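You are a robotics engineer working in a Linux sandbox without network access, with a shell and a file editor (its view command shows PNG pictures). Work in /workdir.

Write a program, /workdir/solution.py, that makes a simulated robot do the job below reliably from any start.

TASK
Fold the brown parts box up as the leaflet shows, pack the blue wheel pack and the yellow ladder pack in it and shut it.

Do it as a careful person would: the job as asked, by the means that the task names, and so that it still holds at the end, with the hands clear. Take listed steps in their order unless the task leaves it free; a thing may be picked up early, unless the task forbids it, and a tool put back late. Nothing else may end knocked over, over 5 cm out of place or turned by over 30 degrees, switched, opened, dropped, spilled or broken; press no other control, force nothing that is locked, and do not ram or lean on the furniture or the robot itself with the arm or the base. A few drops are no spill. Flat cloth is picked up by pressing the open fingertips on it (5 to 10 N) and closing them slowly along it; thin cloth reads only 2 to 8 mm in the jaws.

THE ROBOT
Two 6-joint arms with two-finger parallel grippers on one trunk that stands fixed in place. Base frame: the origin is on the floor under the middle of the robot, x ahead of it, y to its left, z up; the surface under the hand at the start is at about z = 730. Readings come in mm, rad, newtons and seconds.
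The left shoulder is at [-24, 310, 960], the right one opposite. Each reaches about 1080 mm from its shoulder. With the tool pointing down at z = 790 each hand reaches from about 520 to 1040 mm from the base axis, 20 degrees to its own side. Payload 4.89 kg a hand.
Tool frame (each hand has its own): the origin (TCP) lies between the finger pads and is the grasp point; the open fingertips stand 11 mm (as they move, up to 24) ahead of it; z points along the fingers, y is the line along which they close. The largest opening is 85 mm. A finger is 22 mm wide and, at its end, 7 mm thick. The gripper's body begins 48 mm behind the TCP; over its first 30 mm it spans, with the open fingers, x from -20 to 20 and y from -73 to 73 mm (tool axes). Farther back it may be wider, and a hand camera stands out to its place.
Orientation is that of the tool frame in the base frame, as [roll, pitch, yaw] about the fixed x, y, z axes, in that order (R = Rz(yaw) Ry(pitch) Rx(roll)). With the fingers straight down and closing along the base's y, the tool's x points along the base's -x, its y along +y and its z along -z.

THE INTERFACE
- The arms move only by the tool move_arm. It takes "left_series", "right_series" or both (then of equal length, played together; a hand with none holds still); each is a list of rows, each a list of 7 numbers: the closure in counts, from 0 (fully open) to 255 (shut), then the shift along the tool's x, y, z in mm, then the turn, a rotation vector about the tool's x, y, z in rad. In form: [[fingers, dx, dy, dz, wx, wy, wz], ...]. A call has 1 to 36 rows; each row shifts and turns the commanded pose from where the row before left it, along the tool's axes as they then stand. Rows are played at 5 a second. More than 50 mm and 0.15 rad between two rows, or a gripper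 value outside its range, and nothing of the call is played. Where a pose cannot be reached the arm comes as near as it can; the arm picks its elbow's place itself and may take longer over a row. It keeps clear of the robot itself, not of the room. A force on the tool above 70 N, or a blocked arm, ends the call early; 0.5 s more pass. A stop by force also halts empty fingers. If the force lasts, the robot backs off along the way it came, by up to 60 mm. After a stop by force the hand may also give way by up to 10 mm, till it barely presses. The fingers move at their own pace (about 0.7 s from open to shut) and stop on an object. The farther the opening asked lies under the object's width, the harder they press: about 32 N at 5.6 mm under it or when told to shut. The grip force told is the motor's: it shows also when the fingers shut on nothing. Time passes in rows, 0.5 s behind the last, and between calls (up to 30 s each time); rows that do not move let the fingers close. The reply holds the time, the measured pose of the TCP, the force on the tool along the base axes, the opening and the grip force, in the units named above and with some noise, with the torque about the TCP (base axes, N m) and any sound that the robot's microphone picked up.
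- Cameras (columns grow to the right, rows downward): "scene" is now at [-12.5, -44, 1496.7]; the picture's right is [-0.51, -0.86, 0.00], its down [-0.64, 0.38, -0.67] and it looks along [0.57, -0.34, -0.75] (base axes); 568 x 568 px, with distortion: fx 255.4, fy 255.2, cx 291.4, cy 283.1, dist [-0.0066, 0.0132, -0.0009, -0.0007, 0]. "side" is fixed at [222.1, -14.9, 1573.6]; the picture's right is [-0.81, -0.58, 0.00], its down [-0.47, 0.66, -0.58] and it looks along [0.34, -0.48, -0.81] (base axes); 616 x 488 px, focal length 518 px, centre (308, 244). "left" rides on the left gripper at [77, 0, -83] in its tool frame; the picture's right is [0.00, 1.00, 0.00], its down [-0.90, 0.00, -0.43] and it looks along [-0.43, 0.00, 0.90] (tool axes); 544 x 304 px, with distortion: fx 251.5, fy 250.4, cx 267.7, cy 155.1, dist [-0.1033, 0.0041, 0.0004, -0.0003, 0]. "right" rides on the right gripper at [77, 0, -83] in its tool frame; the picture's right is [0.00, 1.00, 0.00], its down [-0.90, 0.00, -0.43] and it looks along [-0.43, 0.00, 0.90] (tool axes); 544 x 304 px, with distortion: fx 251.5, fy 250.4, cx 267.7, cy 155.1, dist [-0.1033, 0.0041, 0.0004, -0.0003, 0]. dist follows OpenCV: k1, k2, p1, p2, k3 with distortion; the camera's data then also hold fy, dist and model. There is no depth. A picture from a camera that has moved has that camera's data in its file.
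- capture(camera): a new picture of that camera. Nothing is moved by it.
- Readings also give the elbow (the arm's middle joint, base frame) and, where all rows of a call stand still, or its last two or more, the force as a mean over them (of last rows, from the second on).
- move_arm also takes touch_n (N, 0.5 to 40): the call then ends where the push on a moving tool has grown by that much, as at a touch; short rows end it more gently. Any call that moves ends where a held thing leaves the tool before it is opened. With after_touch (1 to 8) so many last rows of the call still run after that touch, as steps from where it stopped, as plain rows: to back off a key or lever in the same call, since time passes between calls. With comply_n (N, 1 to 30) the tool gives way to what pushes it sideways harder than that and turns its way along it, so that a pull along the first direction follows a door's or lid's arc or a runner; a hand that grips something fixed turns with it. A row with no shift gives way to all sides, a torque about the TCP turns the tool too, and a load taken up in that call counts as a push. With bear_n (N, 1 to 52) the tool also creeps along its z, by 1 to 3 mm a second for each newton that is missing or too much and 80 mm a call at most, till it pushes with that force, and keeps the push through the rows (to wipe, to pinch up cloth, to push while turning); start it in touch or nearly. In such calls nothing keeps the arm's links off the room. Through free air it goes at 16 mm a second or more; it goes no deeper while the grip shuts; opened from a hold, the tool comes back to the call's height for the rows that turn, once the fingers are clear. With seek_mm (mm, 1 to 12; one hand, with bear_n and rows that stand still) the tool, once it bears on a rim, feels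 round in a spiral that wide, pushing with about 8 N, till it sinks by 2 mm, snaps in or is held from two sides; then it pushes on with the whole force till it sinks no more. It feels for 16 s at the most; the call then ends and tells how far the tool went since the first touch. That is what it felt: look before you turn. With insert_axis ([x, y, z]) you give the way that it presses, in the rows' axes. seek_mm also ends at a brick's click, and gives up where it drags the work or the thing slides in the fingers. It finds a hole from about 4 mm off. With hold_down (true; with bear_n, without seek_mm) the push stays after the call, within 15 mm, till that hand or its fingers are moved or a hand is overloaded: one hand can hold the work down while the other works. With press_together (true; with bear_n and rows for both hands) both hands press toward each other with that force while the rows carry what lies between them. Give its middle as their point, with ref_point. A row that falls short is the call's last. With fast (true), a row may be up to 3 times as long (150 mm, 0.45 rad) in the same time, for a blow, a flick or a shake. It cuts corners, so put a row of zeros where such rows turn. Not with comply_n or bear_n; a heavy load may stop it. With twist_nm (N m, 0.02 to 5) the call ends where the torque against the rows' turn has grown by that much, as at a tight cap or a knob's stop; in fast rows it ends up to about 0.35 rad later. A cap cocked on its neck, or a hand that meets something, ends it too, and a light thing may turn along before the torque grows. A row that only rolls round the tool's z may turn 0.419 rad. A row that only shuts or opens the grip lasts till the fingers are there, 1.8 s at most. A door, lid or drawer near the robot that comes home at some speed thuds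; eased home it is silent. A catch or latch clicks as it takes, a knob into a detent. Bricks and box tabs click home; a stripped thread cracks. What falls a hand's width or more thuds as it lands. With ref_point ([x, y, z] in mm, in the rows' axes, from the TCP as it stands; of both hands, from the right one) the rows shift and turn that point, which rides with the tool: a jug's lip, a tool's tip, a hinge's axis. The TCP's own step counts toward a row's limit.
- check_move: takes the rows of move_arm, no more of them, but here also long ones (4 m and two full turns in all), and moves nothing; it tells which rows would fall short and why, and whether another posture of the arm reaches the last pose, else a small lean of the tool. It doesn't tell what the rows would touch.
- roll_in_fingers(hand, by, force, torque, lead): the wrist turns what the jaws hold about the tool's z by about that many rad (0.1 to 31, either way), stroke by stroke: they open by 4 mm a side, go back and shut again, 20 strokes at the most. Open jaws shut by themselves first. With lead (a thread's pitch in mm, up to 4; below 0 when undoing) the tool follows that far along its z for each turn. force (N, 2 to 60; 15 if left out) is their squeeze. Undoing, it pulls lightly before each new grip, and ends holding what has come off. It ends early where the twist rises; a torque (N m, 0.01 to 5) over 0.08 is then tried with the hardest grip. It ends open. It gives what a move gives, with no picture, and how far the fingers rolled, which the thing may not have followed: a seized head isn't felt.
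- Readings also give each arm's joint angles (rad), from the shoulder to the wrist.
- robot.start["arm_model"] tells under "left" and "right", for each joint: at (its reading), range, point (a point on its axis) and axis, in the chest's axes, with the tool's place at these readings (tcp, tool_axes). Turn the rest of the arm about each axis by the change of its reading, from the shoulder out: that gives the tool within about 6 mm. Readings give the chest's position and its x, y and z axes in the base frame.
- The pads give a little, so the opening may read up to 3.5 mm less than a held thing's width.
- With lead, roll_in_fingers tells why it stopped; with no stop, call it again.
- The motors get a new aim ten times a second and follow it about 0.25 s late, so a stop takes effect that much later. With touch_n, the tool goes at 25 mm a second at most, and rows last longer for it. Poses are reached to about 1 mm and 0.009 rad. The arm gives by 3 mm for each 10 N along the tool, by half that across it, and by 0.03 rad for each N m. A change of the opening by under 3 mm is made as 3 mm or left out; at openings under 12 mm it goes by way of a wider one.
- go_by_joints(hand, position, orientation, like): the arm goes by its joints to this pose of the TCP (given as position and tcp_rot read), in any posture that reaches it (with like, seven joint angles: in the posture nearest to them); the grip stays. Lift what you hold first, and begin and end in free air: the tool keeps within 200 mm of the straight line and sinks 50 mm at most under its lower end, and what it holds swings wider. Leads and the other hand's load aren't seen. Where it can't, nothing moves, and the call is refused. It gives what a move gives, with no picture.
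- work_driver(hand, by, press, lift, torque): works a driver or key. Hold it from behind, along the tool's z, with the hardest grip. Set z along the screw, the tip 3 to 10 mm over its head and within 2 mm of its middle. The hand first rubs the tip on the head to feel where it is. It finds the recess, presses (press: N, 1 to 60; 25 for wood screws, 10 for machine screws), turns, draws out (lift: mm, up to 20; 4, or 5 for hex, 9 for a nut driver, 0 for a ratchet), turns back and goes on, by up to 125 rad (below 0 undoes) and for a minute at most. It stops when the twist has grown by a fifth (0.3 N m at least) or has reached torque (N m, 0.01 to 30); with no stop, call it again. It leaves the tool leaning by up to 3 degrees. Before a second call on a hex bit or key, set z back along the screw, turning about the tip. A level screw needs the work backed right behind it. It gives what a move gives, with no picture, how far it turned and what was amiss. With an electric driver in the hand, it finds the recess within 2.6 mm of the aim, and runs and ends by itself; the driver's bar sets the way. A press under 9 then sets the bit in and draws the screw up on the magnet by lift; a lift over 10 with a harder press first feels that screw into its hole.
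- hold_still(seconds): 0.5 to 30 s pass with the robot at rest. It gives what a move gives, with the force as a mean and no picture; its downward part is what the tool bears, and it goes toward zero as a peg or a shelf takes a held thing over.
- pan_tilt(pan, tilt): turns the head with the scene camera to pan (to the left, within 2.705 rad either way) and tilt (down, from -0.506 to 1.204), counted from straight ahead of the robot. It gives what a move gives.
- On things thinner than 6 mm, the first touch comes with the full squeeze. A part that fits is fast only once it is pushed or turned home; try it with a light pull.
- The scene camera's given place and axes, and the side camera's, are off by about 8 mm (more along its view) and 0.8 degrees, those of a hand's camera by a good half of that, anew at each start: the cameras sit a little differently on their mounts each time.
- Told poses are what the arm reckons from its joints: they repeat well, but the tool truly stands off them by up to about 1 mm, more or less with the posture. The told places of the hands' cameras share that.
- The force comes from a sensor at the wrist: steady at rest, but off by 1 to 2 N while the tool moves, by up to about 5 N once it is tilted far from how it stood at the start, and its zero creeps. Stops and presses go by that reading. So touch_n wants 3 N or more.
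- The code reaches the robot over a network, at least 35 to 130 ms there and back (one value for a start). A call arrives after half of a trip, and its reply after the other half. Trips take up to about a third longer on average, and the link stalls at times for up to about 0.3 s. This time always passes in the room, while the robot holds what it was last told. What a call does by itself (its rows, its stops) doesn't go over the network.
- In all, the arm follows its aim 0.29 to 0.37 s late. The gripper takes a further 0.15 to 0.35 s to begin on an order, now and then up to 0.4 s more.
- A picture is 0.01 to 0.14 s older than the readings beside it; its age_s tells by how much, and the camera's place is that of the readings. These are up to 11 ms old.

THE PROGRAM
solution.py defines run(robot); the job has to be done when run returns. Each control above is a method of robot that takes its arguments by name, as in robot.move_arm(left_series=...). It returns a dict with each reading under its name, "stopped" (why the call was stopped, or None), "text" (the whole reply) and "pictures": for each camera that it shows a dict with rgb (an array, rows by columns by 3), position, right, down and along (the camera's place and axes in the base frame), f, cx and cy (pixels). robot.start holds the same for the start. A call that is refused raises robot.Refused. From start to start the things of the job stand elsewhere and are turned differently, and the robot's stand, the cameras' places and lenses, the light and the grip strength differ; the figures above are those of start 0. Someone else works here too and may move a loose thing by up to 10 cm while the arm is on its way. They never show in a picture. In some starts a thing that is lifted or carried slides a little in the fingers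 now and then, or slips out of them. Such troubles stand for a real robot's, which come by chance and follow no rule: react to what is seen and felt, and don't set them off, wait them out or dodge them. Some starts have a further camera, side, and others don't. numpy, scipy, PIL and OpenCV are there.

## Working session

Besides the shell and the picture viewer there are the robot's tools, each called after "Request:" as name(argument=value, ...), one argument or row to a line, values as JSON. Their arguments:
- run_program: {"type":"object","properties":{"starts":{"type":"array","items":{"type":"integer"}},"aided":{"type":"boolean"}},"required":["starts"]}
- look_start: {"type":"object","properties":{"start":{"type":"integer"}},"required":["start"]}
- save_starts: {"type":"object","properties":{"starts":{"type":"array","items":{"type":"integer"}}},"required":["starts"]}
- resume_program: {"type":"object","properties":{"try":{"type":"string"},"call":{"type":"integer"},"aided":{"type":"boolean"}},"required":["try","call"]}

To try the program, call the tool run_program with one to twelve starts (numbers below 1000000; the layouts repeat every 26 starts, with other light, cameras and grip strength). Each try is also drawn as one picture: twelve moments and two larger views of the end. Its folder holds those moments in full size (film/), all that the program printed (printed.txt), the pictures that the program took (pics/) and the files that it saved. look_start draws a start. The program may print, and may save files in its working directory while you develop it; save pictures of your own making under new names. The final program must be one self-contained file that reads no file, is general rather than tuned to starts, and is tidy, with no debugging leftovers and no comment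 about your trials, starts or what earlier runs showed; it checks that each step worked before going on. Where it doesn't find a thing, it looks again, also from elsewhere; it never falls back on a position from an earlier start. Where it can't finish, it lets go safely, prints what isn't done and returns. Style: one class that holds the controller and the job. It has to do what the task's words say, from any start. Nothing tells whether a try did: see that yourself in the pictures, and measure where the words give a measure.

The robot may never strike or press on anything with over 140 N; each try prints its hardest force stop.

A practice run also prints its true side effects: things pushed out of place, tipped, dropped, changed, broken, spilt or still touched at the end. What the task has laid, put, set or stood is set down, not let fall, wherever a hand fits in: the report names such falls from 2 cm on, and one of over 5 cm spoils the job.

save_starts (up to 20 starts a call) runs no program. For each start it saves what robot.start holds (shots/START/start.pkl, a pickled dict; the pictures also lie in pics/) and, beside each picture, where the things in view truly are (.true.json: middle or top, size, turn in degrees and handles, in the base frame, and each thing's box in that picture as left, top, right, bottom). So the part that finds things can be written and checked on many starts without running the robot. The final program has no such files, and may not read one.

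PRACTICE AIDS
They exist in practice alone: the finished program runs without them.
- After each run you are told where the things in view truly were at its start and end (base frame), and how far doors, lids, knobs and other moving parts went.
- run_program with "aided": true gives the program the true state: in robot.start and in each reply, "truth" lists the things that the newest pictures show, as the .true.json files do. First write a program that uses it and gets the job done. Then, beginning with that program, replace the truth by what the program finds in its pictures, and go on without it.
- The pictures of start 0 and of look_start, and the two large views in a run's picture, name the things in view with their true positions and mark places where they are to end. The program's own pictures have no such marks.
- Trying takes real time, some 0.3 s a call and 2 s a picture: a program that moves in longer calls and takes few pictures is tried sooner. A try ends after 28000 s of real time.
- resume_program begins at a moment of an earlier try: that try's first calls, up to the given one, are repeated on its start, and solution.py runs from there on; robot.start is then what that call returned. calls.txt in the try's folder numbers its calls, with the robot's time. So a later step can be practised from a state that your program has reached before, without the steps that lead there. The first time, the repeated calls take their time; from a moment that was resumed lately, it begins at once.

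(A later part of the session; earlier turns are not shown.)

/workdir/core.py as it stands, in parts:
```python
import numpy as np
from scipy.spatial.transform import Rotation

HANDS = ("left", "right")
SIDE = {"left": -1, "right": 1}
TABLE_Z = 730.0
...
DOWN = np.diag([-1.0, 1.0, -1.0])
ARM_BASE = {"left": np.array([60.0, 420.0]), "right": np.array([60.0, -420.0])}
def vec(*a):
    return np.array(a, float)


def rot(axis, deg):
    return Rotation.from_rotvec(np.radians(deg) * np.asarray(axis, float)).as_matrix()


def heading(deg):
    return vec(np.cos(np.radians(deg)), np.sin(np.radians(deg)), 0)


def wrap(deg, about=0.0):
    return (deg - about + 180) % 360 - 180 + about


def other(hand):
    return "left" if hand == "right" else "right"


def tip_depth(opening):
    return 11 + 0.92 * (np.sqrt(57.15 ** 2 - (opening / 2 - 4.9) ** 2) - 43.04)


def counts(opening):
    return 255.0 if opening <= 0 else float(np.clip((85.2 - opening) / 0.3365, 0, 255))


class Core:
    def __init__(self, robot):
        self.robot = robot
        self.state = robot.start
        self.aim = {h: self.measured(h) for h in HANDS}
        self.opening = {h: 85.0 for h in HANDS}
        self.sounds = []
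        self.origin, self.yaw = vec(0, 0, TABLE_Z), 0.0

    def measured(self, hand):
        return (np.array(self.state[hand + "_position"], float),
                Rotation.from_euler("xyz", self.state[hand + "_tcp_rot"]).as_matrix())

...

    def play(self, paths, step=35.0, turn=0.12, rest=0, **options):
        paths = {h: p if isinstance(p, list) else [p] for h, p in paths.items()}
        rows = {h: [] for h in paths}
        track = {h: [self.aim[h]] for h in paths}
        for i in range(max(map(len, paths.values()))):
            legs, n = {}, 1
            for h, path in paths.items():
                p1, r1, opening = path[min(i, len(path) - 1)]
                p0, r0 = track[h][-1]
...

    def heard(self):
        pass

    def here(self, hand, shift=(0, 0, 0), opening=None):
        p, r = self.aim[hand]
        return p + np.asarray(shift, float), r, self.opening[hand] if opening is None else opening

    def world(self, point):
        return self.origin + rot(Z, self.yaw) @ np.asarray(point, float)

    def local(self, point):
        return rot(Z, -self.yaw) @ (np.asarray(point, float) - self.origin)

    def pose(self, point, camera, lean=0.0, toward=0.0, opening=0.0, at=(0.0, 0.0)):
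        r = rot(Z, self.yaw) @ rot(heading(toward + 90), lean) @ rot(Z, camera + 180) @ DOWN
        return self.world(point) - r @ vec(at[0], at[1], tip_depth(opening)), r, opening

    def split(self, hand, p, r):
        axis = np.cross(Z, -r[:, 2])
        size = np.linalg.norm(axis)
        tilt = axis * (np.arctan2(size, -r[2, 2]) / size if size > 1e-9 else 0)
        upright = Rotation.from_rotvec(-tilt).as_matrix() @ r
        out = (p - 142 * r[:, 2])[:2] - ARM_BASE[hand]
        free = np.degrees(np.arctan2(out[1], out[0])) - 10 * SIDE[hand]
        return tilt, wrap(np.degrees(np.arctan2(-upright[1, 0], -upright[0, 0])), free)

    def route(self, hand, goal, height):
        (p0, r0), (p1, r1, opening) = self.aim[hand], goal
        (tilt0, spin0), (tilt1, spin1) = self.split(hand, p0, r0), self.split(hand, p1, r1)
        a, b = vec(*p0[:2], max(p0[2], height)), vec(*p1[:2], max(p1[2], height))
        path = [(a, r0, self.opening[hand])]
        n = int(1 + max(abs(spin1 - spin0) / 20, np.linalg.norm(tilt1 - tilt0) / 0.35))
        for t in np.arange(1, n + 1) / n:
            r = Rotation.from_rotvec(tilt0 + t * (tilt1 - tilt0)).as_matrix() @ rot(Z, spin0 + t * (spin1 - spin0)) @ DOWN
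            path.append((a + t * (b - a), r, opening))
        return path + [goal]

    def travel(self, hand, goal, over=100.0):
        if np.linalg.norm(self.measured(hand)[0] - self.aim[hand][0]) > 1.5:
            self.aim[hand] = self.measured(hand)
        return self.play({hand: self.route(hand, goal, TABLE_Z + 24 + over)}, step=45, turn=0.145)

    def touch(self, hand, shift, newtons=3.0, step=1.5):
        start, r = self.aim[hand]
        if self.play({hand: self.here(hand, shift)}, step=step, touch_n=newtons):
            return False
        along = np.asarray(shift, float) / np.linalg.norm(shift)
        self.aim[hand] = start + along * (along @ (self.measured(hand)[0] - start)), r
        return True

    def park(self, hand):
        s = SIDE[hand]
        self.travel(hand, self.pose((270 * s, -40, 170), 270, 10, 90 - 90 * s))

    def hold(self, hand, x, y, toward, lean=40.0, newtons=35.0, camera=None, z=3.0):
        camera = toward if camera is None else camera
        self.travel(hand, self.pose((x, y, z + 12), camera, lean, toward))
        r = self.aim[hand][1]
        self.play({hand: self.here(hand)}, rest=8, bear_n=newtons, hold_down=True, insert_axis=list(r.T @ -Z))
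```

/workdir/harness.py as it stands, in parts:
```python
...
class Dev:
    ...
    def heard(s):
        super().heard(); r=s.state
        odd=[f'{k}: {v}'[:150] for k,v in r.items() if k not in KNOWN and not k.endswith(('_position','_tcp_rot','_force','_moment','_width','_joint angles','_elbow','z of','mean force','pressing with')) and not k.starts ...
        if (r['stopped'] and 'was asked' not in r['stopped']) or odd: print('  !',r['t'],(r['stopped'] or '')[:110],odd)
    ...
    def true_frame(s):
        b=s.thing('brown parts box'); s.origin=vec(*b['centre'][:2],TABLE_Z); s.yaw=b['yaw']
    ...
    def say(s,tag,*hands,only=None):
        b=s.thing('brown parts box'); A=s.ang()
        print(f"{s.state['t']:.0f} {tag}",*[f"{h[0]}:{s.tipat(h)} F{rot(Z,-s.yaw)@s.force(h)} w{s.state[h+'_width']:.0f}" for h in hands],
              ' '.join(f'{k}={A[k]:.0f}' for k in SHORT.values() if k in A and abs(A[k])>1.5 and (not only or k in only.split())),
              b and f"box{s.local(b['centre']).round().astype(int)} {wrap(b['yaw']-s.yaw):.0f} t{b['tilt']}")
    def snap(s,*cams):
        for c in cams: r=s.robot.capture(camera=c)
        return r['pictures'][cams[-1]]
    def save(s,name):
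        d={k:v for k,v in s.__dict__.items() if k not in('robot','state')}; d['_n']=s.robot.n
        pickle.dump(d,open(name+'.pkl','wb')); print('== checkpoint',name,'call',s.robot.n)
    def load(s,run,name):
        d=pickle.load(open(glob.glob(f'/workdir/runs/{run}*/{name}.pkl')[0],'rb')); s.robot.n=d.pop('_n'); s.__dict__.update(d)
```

Request:
run_program(
  starts=[9],
  aided=true,
)

```text
start 9: the program ran to its end; ended at 58 s after 28 calls; force stops 0; side effects: none; picture: runs/010_start9/film.png
truly, at the start (base frame, mm): brown parts box middle [703.0, 110.0, 731.0], turned -96.0 degrees; blue wheel pack middle [961.0, -131.0, 747.0], turned -23.0 degrees; brown parts box inside top [705.0, 110.0, 733.0], turned -96.0 degrees; yellow ladder pack middle [927.0, -214.0, 747.0], turned -23.0 degrees; brown parts box left front ear middle [629.0, 222.0, 731.0], turned to -0.0 degrees (shut 90.0, open 0.0); brown parts box left side middle [714.0, 213.0, 731.0], turned to 0.0 degrees (shut 90.0, open 0.0); brown parts box left back ear middle [796.0, 204.0, 731.0], turned to 0.0 degrees (shut 90.0, open 0.0); brown parts box front wall middle [620.0, 119.0, 731.0], turned to -0.0 degrees (shut 90.0, open 0.0); brown parts box wall top middle [596.0, 122.0, 731.0], turned to -0.0 degrees (shut 90.0, open 0.0); brown parts box inner wall middle [571.0, 124.0, 731.0], turned to 0.0 degrees (shut 90.0, open 0.0); spares project board middle [944.0, -172.0, 734.0], turned -23.0 degrees; brown parts box right side middle [693.0, 8.0, 731.0], turned to 0.0 degrees (shut 90.0, open 0.0); brown parts box right back ear middle [775.0, 0.0, 731.0], turned to 0.0 degrees (shut 90.0, open 0.0); brown parts box back wall middle [786.0, 102.0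, 731.0], turned to -0.0 degrees (shut 90.0, open 0.0); brown parts box left lid wing middle [876.0, 186.0, 731.0], turned to 0.0 degrees (shut 90.0, open 0.0); brown parts box right front ear middle [608.0, 17.0, 731.0], turned to -0.0 degrees (shut 90.0, open 0.0)
truly, at the end (base frame, mm): brown parts box middle [636.0, 135.0, 731.0], turned -98.0 degrees; blue wheel pack middle [961.0, -131.0, 747.0], turned -23.0 degrees; brown parts box inside top [637.0, 135.0, 733.0], turned -98.0 degrees; yellow ladder pack middle [927.0, -214.0, 747.0], turned -23.0 degrees; brown parts box left front ear middle [571.0, 243.0, 754.0], turned to -38.8 degrees (shut 90.0, open 0.0); brown parts box right side middle [621.0, 33.0, 732.0], turned to 0.2 degrees (shut 90.0, open 0.0); brown parts box right front ear middle [537.0, 45.0, 732.0], turned to 0.0 degrees (shut 90.0, open 0.0); brown parts box left side middle [647.0, 215.0, 753.0], turned to 91.9 degrees (shut 90.0, open 0.0); brown parts box left back ear middle [726.0, 219.0, 753.0], turned to -38.9 degrees (shut 90.0, open 0.0); brown parts box right back ear middle [703.0, 21.0, 732.0], turned to 0.2 degrees (shut 90.0, open 0.0); brown parts box right lid wing middle [785.0, 20.0, 732.0], turned to 0.0 degrees (shut 90.0, open 0.0); brown parts box front wall middle [553.0, 147.0, 732.0], turned to 0.1 degrees (shut 90.0, open 0.0); brown parts box wall top middle [529.0, 150.0, 732.0], turned to 0.0 degrees (shut 90.0, open 0.0); brown parts box left lid wing middle [811.0, 204.0, 732.0], turned to 0.0 degrees (shut 90.0, open 0.0); brown parts box inner wall middle [504.0, 154.0, 732.0], turned to -0.0 degrees (shut 90.0, open 0.0); brown parts box back wall middle [718.0, 123.0, 732.0], turned to 0.1 degrees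 (shut 90.0, open 0.0)
truly, parts that move: brown parts box left front ear turns from 90 (shut) to 0 (open) degrees: -0 at the start, -76.2 to -0 on the way, -38.8 at the end; brown parts box left side turns from 90 (shut) to 0 (open) degrees: 0 at the start, 0 to 160.1 on the way, 91.9 at the end; brown parts box left back ear turns from 90 (shut) to 0 (open) degrees: 0 at the start, -76.1 to 0.2 on the way, -38.9 at the end; brown parts box front wall turns from 90 (shut) to 0 (open) degrees: -0 at the start, -0 to 0.1 on the way, 0.1 at the end; brown parts box wall top turns from 90 (shut) to 0 (open) degrees: -0 at the start, -0 to -0 on the way, 0 at the end; brown parts box inner wall turns from 90 (shut) to 0 (open) degrees: 0 at the start, 0 to 0 on the way, -0 at the end; brown parts box right side turns from 90 (shut) to 0 (open) degrees: 0 at the start, 0 to 0.2 on the way, 0.2 at the end; brown parts box right back ear turns from 90 (shut) to 0 (open) degrees: 0 at the start, 0 to 0.2 on the way, 0.2 at the end
10 press l:[ 0.1 20.4  2.8] F[0.9 0.1 4.3] w86  box[0 0 1] 0 t0
13 drag l:[ 0.5 21.2  2.7] F[1.2 1.9 7. ] w85  box[12 36  1] -3 t0
15 turn l:[ 0.  18.5  2.8] F[ 2.6 -0.1  5.1] w86  box[21 32  1] -18 t0
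== checkpoint placed call 11
edge -1.5121034072219857 0.012412822139367563
39 130 l:[-65.2   1.8  28.9] F[ 3.8 -0.4  8.8] w0 LS=130 box[0 1 1] 0 t0
41 z l:[-57.9   1.6  20.6] F[-10.   -3.   12.7] w0 LS=146 LFE=-26 LBE=-26 box[0 1 1] 0 t0
42 z l:[-56.8   1.5  18.5] F[-6.  -2.7 13.7] w0 LS=150 LFE=-41 LBE=-41 box[0 1 1] 0 t0
44 z l:[-54.4   1.5  14.6] F[-1.3 -3.  12.3] w0 LS=158 LFE=-69 LBE=-69 box[0 1 1] 0 t0
45 z l:[-54.5   1.6  13.7] F[-0.6 -3.1 13.1] w0 LS=159 LFE=-74 LBE=-74 box[0 1 1] 0 t0
47 z l:[-54.5   1.7  13.2] F[ 1.1 -2.9 16.1] w0 LS=160 LFE=-76 LBE=-76 box[0 1 1] 0 t0
50 rel LS=92 LFE=-39 LBE=-39 box[0 1 1] 0 t0
57 end LS=92 LFE=-39 LBE=-39 box[0 1 1] 0 t0
```

```bash
cd /workdir
cat > steps.py <<'E'
from harness import *
class J(Dev,Core):
    def find_edge(s,hand,hinge,out,length,cam=None):
        o=heading(out); hinge=vec(*hinge,0)
        if cam is None: cam=270 if abs(o[0])>.5 else 90-90*SIDE[hand]
        at=(0,-7*np.sign(heading(cam-90)@o))
        P=lambda d,z,opening=0:s.pose(hinge+o*d+Z*z,cam,at=(0,at[1]*(1+opening/14)),opening=opening)
        s.travel(hand,P(length+8,6))
        s.touch(hand,-10*Z)
        s.touch(hand,rot(Z,s.yaw)@o*-16,5,1)
        p,r=s.aim[hand]; d=s.local(p+r@vec(*at,tip_depth(0)))-hinge
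        print('edge %.1f %.1f'%(d@o-length,d[2]))
        hinge=hinge+o*(d@o-length+1)+Z*d[2]
        def arc(a,r): a=np.radians(a); return P(r*np.cos(a)+1.5*np.sin(a),r*np.sin(a))
        return P,arc
    def side(s,hand):
        k=SIDE[hand]
        s.hold(other(hand),-k*10,0,90+90*k,30)
        P,arc=s.find_edge(hand,(81.5*k,0),90-90*k,43.5)
        s.play({hand:[arc(a,36) for a in range(0,61,5)]},step=4)
        s.play({hand:[arc(a,33) for a in range(70,141,10)]},step=6,rest=2); s.say('140',hand)
        s.play({hand:[arc(a,33) for a in range(120,59,-20)]},step=10,rest=2); s.say('rel')
    def ear(s,hand,end,upto=150):
        k=SIDE[hand]; hinge=vec(81.5*k,58.3*end,12); r=40
        def P(a,opening,dx=0):
            az=90*end+k*end*a
            return s.pose(hinge+r*heading(az)+X*k*dx,az+180,opening=opening)
        s.travel(hand,P(0,40,6),over=80)
        s.play({hand:P(0,7)},rest=2); s.say('fork',hand)
        s.play({hand:[P(a,7) for a in range(8,81,8)]},rest=2); s.say('80',hand)
        s.play({hand:[P(a,7) for a in np.linspace(88,upto,9)]},rest=2); s.say('max',hand)
        s.play({hand:[P(a,7) for a in np.linspace(upto,80,10)]+[P(80,16)]})
        s.play({hand:s.here(hand,50*Z)}); s.say('rel')
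E
cat > solution.py <<'E'
import sys; sys.path.insert(0,'/workdir')
from steps import *
def run(robot):
    j=J(robot); j.true_frame()
    j.park('left'); j.park('right'); j.snap('side','scene')
    for N,step,d in ((20,4,vec(-40,15,0)),(10,2,vec(-30,10,0)),(20,10,vec(-30,15,0))):
        j.true_frame()
        j.travel('left',j.pose((0,20,8),270,opening=85),over=0)
        j.play({'left':j.here('left')},rest=8,bear_n=N); j.say('press','left')
        j.origin=j.origin+d
        j.play({'left':j.here('left',d)},step=step,bear_n=N); j.say('drag','left')
    j.true_frame(); j.park('left'); j.snap('side','scene'); j.save('placed')
    j.side('left'); j.park('left'); j.park('right'); j.true_frame()
    j.side('right'); j.snap('side','scene'); j.ear('right',-1); j.park('right'); j.park('left'); j.true_frame()
    j.hold('right',10,20,0,30); j.ear('left',-1);j.park('left'); j.park('right');j.snap('side','scene'); j.say('end'); j.true_frame(); j.save('ears')
E
```

```text
(no output)
```

Request:
run_program(
  starts=[9],
  aided=true,
)

```text
start 9: the program ran to its end; ended at 156 s after 56 calls; force stops 1, the hardest at 72 N; side effects: none; picture: runs/011_start9/film.png
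truly, at the start (base frame, mm): brown parts box middle [703.0, 110.0, 731.0], turned -96.0 degrees; blue wheel pack middle [961.0, -131.0, 747.0], turned -23.0 degrees; brown parts box inside top [705.0, 110.0, 733.0], turned -96.0 degrees; yellow ladder pack middle [927.0, -214.0, 747.0], turned -23.0 degrees; brown parts box left front ear middle [629.0, 222.0, 731.0], turned to -0.0 degrees (shut 90.0, open 0.0); brown parts box left side middle [714.0, 213.0, 731.0], turned to 0.0 degrees (shut 90.0, open 0.0); brown parts box left back ear middle [796.0, 204.0, 731.0], turned to 0.0 degrees (shut 90.0, open 0.0); brown parts box front wall middle [620.0, 119.0, 731.0], turned to -0.0 degrees (shut 90.0, open 0.0); brown parts box wall top middle [596.0, 122.0, 731.0], turned to -0.0 degrees (shut 90.0, open 0.0); brown parts box inner wall middle [571.0, 124.0, 731.0], turned to 0.0 degrees (shut 90.0, open 0.0); spares project board middle [944.0, -172.0, 734.0], turned -23.0 degrees; brown parts box right side middle [693.0, 8.0, 731.0], turned to 0.0 degrees (shut 90.0, open 0.0); brown parts box right back ear middle [775.0, 0.0, 731.0], turned to 0.0 degrees (shut 90.0, open 0.0); brown parts box back wall middle [786.0, 102.0, 731.0], turned to -0.0 degrees (shut 90.0, open 0.0); brown parts box left lid wing middle [876.0, 186.0, 731.0], turned to 0.0 degrees (shut 90.0, open 0.0); brown parts box right front ear middle [608.0, 17.0, 731.0], turned to -0.0 degrees (shut 90.0, open 0.0)
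truly, at the end (base frame, mm): brown parts box middle [627.0, 134.0, 731.0], turned -99.0 degrees; blue wheel pack middle [961.0, -131.0, 747.0], turned -23.0 degrees; brown parts box inside top [628.0, 134.0, 733.0], turned -99.0 degrees; yellow ladder pack middle [927.0, -214.0, 747.0], turned -23.0 degrees; brown parts box right side middle [613.0, 45.0, 751.0], turned to 65.3 degrees (shut 90.0, open 0.0); brown parts box right front ear middle [553.0, 78.0, 762.0], turned to 75.9 degrees (shut 90.0, open 0.0); brown parts box left side middle [642.0, 236.0, 732.0], turned to 0.2 degrees (shut 90.0, open 0.0); brown parts box left front ear middle [558.0, 249.0, 732.0], turned to 0.0 degrees (shut 90.0, open 0.0); brown parts box right back ear middle [695.0, 32.0, 751.0], turned to -1.0 degrees (shut 90.0, open 0.0); brown parts box left back ear middle [724.0, 224.0, 732.0], turned to 0.3 degrees (shut 90.0, open 0.0); brown parts box right lid wing middle [775.0, 18.0, 732.0], turned to 0.0 degrees (shut 90.0, open 0.0); brown parts box front wall middle [544.0, 147.0, 732.0], turned to 0.1 degrees (shut 90.0, open 0.0); brown parts box wall top middle [520.0, 150.0, 732.0], turned to -0.0 degrees (shut 90.0, open 0.0); brown parts box left lid wing middle [803.0, 202.0, 732.0], turned to 0.0 degrees (shut 90.0, open 0.0); brown parts box inner wall middle [495.0, 154.0, 732.0], turned to -0.0 degrees (shut 90.0, open 0.0); brown parts box back wall middle [709.0, 122.0, 732.0], turned to 0.1 degrees (shut 90.0, open 0.0)
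truly, parts that move: brown parts box left front ear turns from 90 (shut) to 0 (open) degrees: -0 at the start, -0 to -0 on the way, 0 at the end; brown parts box left side turns from 90 (shut) to 0 (open) degrees: 0 at the start, 0 to 0.3 on the way, 0.2 at the end; brown parts box left back ear turns from 90 (shut) to 0 (open) degrees: 0 at the start, 0 to 0.3 on the way, 0.3 at the end; brown parts box front wall turns from 90 (shut) to 0 (open) degrees: -0 at the start, -0 to 0.2 on the way, 0.1 at the end; brown parts box wall top turns from 90 (shut) to 0 (open) degrees: -0 at the start, -0 to -0 on the way, -0 at the end; brown parts box inner wall turns from 90 (shut) to 0 (open) degrees: 0 at the start, 0 to 0 on the way, -0 at the end; brown parts box right side turns from 90 (shut) to 0 (open) degrees: 0 at the start, 0 to 136.5 on the way, 65.3 at the end; brown parts box right back ear turns from 90 (shut) to 0 (open) degrees: 0 at the start, -3.9 to 0.4 on the way, -1 at the end
nged by as much as was asked; the commanded pose now l ['stops so far: 1, the hardest at 72 N']
  ! 72.9 stopped in row 12 (right hand): the force on the tool changed by as much as was asked; the commanded pose now  ['stops so far: 1, the hardest at 72 N']
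edge -0.8 -0.3
  ! 76.5  ['stops so far: 1, the hardest at 72 N']
  ! 79.4  ['stops so far: 1, the hardest at 72 N']
79 140 r:[64.4  0.7 23.3] F[1.9 0.3 6.5] w0 RS=136 RFE=-4 RBE=-4 box[-1  2  1] 0 t0
  ! 82.2  ['stops so far: 1, the hardest at 72 N']
82 rel RS=75 box[-1  2  1] 0 t0
  ! 89.8  ['stops so far: 1, the hardest at 72 N']
  ! 91.1  ['stops so far: 1, the hardest at 72 N']
91 fork r:[ 81.6 -98.2  12.3] F[1.  0.4 0.4] w8 RS=82 RFE=5 box[-1  2  1] 0 t0
  ! 96.3  ['stops so far: 1, the hardest at 72 N']
96 80 r:[ 41.6 -64.6  11.9] F[ 0.6 -0.5  0.2] w8 RS=84 RFE=76 box[0 2 1] 0 t0
  ! 101.0  ['stops so far: 1, the hardest at 72 N']
101 max r:[ 61.7 -22.2   9.9] F[0.2 4.  0.1] w12 RS=76 RFE=144 box[0 2 1] 0 t0
  ! 104.2 stopped in row 13 (right hand): the held thing left the tool; the commanded pose is now the measured one ['stops so far: 1, the hardest at 72 N']
  ! 105.3  ['stops so far: 1, the hardest at 72 N']
105 rel RS=65 RFE=76 box[0 1 1] -1 t0
  ! 108.8  ['stops so far: 1, the hardest at 72 N']
  ! 113.4  ['stops so far: 1, the hardest at 72 N']
  ! 118.6  ['stops so far: 1, the hardest at 72 N']
  ! 121.2  ['stops so far: 1, the hardest at 72 N']
  ! 129.1  ['left hand out of reach, approached as far as the arm can: row 31 (row 31: joint 6 at its end (1 is at the shoulder); short by 5.0 mm and 0.105 rad)', 'stops so far: 1, the hardest at 72 N']
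  ! 130.7  ['left hand out of reach, approached as far as the arm can: row 1 (row 1: joint 6 at its end (1 is at the shoulder); short by 12.0 mm and 0.035 rad)', 'stops so far: 1, the hardest at 72 N']
131 fork l:[-88.9 -94.7  71.9] F[1.2 0.2 0.3] w8 RS=65 RFE=76 box[-1  1  1] 0 t0
  ! 135.8  ['stops so far: 1, the hardest at 72 N']
136 80 l:[-41.6 -65.2  11.4] F[1.1 0.1 0.1] w8 RS=65 RFE=76 box[-1  1  1] 0 t0
  ! 140.6  ['stops so far: 1, the hardest at 72 N']
141 max l:[-61.5 -23.7  11.3] F[ 0.9 -0.1  0.7] w8 RS=65 RFE=76 box[-1  2  1] 0 t0
  ! 145.7  ['stops so far: 1, the hardest at 72 N']
  ! 146.8  ['stops so far: 1, the hardest at 72 N']
147 rel RS=65 RFE=76 box[-1  2  1] 0 t0
  ! 151.0  ['stops so far: 1, the hardest at 72 N']
  ! 155.5  ['stops so far: 1, the hardest at 72 N']
156 end RS=65 RFE=76 box[0 2 1] 0 t0
== checkpoint ears call 56
```

```bash
cd /workdir; sed -i "s/and not k.startswith('stopped')\]/and not k.startswith(('stopped','stops so'))]/" harness.py; grep -v "  \['stops so far" runs/011_start9/printed.txt | head -20 | cut -c1-250
```

```text
10 press l:[ 0.3 20.2  2.4] F[-0.9 -5.9 16.2] w86  box[0 0 1] 0 t0
13 drag l:[ 0.3 24.7  1.2] F[ 2.9  7.5 20.2] w88  box[-1 10  1] -1 t0
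  ! 14.5 stopped in row 3 (left hand): the held thing left the tool; the commanded pose is now the measured one []
17 press l:[-0.2 14.6  2.5] F[ 0.2 -2.9  8.9] w86  box[0 0 1] 0 t0
21 drag l:[-0.4 17.3  2.3] F[1.3 4.8 9.6] w86  box[-1  6  1] -2 t0
  ! 22.0 stopped in row 3 (left hand): the held thing left the tool; the commanded pose is now the measured one []
24 press l:[-0.2 17.6  2.4] F[-0.1 -4.9 17.1] w86  box[0 0 1] 0 t0
26 drag l:[ 1.2 20.6  1.6] F[ 2.8  5.6 13.9] w88  box[2 7 1] -1 t0
  ! 27.3 stopped in row 3 (left hand): the held thing left the tool; the commanded pose is now the measured one []
== checkpoint placed call 16
  ! 31.4 stopped in row 18 (left hand): the force on the tool passed its limit at 72 N (the readings are from after the ['stops so far: 1, the hardest at 72 N']
  ! 38.1 stopped in row 7 (left hand): the force on the tool changed by as much as was asked; the commanded pose now li ['stops so far: 1, the hardest at 72 N']
edge -8.0 0.0
48 140 l:[-57.   -0.6  20.9] F[0.4 0.  0.5] w0  box[13  0  2] 2 t0
51 rel  box[13  0  2] 2 t0
  ! 70.0 stopped in row 7 (right hand): the force on the tool changed by as much as was asked; the commanded pose now l ['stops so far: 1, the hardest at 72 N']
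edge -0.8 -0.3
79 140 r:[64.4  0.7 23.3] F[1.9 0.3 6.5] w0 RS=136 RFE=-4 RBE=-4 box[-1  2  1] 0 t0
82 rel RS=75 box[-1  2  1] 0 t0
91 fork r:[ 81.6 -98.2  12.3] F[1.  0.4 0.4] w8 RS=82 RFE=5 box[-1  2  1] 0 t0
```

```bash
cd /workdir; python3 - <<'E'
s=open('core.py').read()
a=s.index("    def play(self"); b=s.index("    def heard(self")
s=s[:a]+'''    def play(self, paths, step=35.0, turn=0.12, rest=0, carrying=False, **options):
        paths = {h: p if isinstance(p, list) else [p] for h, p in paths.items()}
        track = {h: [(*self.aim[h], self.opening[h])] for h in paths}
        for i in range(max(map(len, paths.values()))):
            legs = {h: (track[h][-1], path[min(i, len(path) - 1)]) for h, path in paths.items()}
            n = max(pieces(a, b, step, turn) for a, b in legs.values())
            for h, (a, b) in legs.items():
                track[h] += [between(a, b, (k + 1) / n) for k in range(n)]
        track = {h: poses + poses[-1:] * rest for h, poses in track.items()}
        last = len(next(iter(track.values()))) - 1
        for first in range(0, last, 36):
            part = {h: poses[first:first + 37] for h, poses in track.items()}
            series = {h + "_series": [row(a, b) for a, b in zip(poses, poses[1:])] for h, poses in part.items()}
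            self.state = self.robot.move_arm(**series, **options)
            self.heard()
            stopped = self.state["stopped"] or ""
            short = any("out of reach" in key for key in self.state)
            at = re.search(r"row (\\d+)", stopped)
            done = min(first + (int(at.group(1)) if at else 36), last)
            for h, poses in track.items():
                self.opening[h] = poses[done][2]
                self.aim[h] = self.measured(h) if stopped or short or "bear_n" in options else poses[done][:2]
            if "held thing" in stopped and not carrying:
                return self.play({h: poses[done:] for h, poses in track.items()}, step, turn, **options)
            if stopped or short:
                return False
        return True

'''+s[b:]
a=s.index("    def split(self"); b=s.index("    def travel(self")
s=s[:a]+'''    def route(self, hand, goal, height):
        (p0, r0), (p1, r1, opening) = self.aim[hand], goal
        roll0, roll1 = wrist_roll(hand, p0, r0), wrist_roll(hand, p1, r1)
        a, b = vec(*p0[:2], max(p0[2], height)), vec(*p1[:2], max(p1[2], height))
        path = [(a, r0, self.opening[hand])]
        n = int(1 + max(abs(roll1 - roll0) / 24, np.linalg.norm(r1[:, 2] - r0[:, 2]) / 0.4))
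        for t in np.arange(1, n + 1) / n:
            p, along = a + t * (b - a), unit(r0[:, 2] + t * (r1[:, 2] - r0[:, 2]))
            camera = rot(along, roll0 + t * (roll1 - roll0)) @ -wrist_axis(hand, p, along)[0]
            path.append((p, np.c_[camera, np.cross(along, camera), along], opening))
        return path + [goal]

'''+s[b:]
s=s.replace("import numpy as np\n","import re\n\nimport numpy as np\n")
s=s.replace("class Core:",'''def unit(v):
    return v / np.linalg.norm(v)


def spin(r0, r1):
    return Rotation.from_matrix(r0.T @ r1).as_rotvec()


def pieces(a, b, step, turn):
    return int(max(1, np.ceil(np.linalg.norm(b[0] - a[0]) / step - 1e-6), np.ceil(np.linalg.norm(spin(a[1], b[1])) / turn - 1e-6)))


def between(a, b, t):
    return a[0] + t * (b[0] - a[0]), a[1] @ Rotation.from_rotvec(t * spin(a[1], b[1])).as_matrix(), b[2]


def row(a, b):
    return [counts(b[2]), *map(float, a[1].T @ (b[0] - a[0])), *map(float, spin(a[1], b[1]))]


def wrist_axis(hand, p, along):
    centre = p - 242 * along - vec(*ARM_BASE[hand], 960)
    bearing = np.degrees(np.arctan2(centre[1], centre[0]) - SIDE[hand] * np.arcsin(min(1, 134 / np.hypot(*centre[:2]))))
    across = heading(bearing + 90)
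    axis = unit(np.cross(along, across))
    link = centre - 100 * axis
    return axis, np.linalg.norm(link - across * (link @ across))


def wrist_roll(hand, p, r):
    axis = wrist_axis(hand, p, r[:, 2])[0]
    return np.degrees(np.arctan2(axis @ r[:, 1], -axis @ r[:, 0]))


def stretch(hand, pose):
    return wrist_axis(hand, pose[0], pose[1][:, 2])[1]


def within_reach(hand, poses):
    rolls = np.array([wrist_roll(hand, p, r) for p, r, _ in poses])
    return abs(rolls).max() < 171 and (abs(np.diff(rolls)) < 180).all() and max(stretch(hand, p) for p in poses) < 808


class Core:''')
open('core.py','w').write(s)
s=open('steps.py').read()
a=s.index("    def ear(s")
s=s[:a]+'''    def ear(s,hand,end,upto=148):
        k=SIDE[hand]; hinge=vec(81.5*k,58.3*end,12); r=42
        def P(a,opening,dx=0):
            az=90*end+k*end*a
            return s.pose(hinge+r*heading(az)+X*k*dx,az+flip,opening=opening)
        for flip in (180,0):
            if within_reach(hand,[P(a,7) for a in (0,50,100,upto)]): break
        s.travel(hand,P(0,40,6),over=80)
        s.play({hand:P(0,8)},rest=2)
        s.play({hand:[P(a,8) for a in np.linspace(8,upto,19)]},turn=.145,rest=2); s.say('max',hand)
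        s.play({hand:[P(a,8) for a in np.linspace(upto,80,10)]+[P(80,30)]},turn=.145,rest=2);  s.say('open',hand)
        s.play({hand:s.here(hand,50*Z)}); s.say('rel')
    def slide(s,hand,goal,yaw):
        spot=vec(0,40,3); turn=wrap(yaw-s.yaw); o0,y0=s.world(spot),s.yaw; o1=vec(*goal,TABLE_Z)+rot(Z,yaw)@spot
        laps=int(np.ceil(abs(turn)*3.0/(2*np.pi*25))); n=max(16*laps,int(np.linalg.norm(o1-o0)/10)+1)
        def P(t,cam,z):
            p=o0+t*(o1-o0)+25*(heading(360*laps*t)-X)+Z*z; r=rot(Z,y0+turn*t+cam+180)@DOWN
            return p-r[:,2]*11,r,85
        cam=min(range(0,360,15),key=lambda c:max(abs(wrist_roll(hand,*P(t,c,0)[:2])) for t in np.linspace(0,1,20)))
        s.travel(hand,P(0,cam,8)); s.touch(hand,-12*Z)
        s.play({hand:P(0,cam,-6)},step=2,rest=2); s.say('press',hand)
        s.play({hand:[P(t,cam,-6) for t in np.arange(1,n+1)/n]},rest=2)
        s.origin,s.yaw=vec(*goal,TABLE_Z),yaw; s.say('slid',hand)
        s.play({hand:s.here(hand,12*Z)},step=3)
'''
open('steps.py','w').write(s)
E
python3 -c "
from core import *
import pickle
for s in (0,3,19):
  d=pickle.load(open(f'shots/{s}/start.pkl','rb'))
  for h in HANDS:
    p=np.array(d[h+'_position']);r=Rotation.from_euler('xyz',d[h+'_tcp_rot']).as_matrix();q=d[h+'_joint angles']
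    print(h,wrist_roll(h,p,r),np.degrees(q[6]),stretch(h,(p,r)),np.sqrt(425**2+392**2+2*425*392*np.cos(q[3])))
    ax=wrist_axis(h,p,r[:,2])[0]; print(rot(r[:,2],wrist_roll(h,p,r))@-ax-r[:,0])
"
cat > solution.py <<'E'
import sys; sys.path.insert(0,'/workdir')
from steps import *
def run(robot):
    j=J(robot); j.true_frame()
    j.park('left'); j.park('right'); j.snap('side','scene')
    j.slide('left',(620,160),-40); j.true_frame()
    j.slide('left',(600,150),-80); j.true_frame()
    j.park('left'); j.snap('side','scene'); j.save('placed')
    j.side('left'); j.park('left'); j.park('right'); j.true_frame(); j.say('left done')
    j.side('right'); j.snap('side','scene'); j.ear('right',-1); j.park('right'); j.park('left'); j.true_frame()
    j.hold('right',10,20,0,30); j.ear('left',-1);j.park('left'); j.park('right');j.snap('side','scene'); j.say('end'); j.true_frame(); j.save('ears')
E
```

```text
left -37.37836619819081 37.299552463016596 580.0015159354681 580.1323285724769
[-2.22044605e-16 -1.11455983e-16 -1.91663495e-20]
right -41.92377008485922 -41.99780638308934 386.39007860669483 385.8148780513836
[0.00000000e+00 1.30104261e-18 7.06629049e-20]
left 1.721842819285351 -1.7188733853924696 610.3511700251152 610.2910618090783
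[-1.11022302e-16  2.16840434e-19  2.25916357e-21]
right -51.051683181769846 -51.107835325669434 381.5842331504026 381.5030419479073
[ 0.00000000e+00 -2.52619106e-17 -6.45390895e-20]
left -26.01910676800814 26.012283898939376 644.6684012997928 644.4890644608797
[0.00000000e+00 1.04517089e-16 8.67361738e-19]
right -88.39319934682301 -88.40738778868602 487.1946451855832 487.18533599876764
[ 1.11022302e-16  4.87890978e-17 -1.94151363e-20]
```

```bash
cd /workdir; ls
```

```text
__pycache__
core.py
dev.py
geo.py
harness.py
lib.py
m.png
m2.png
mont.py
pics
runs
shots
solution.py
start0
steps.py
summ.py
```

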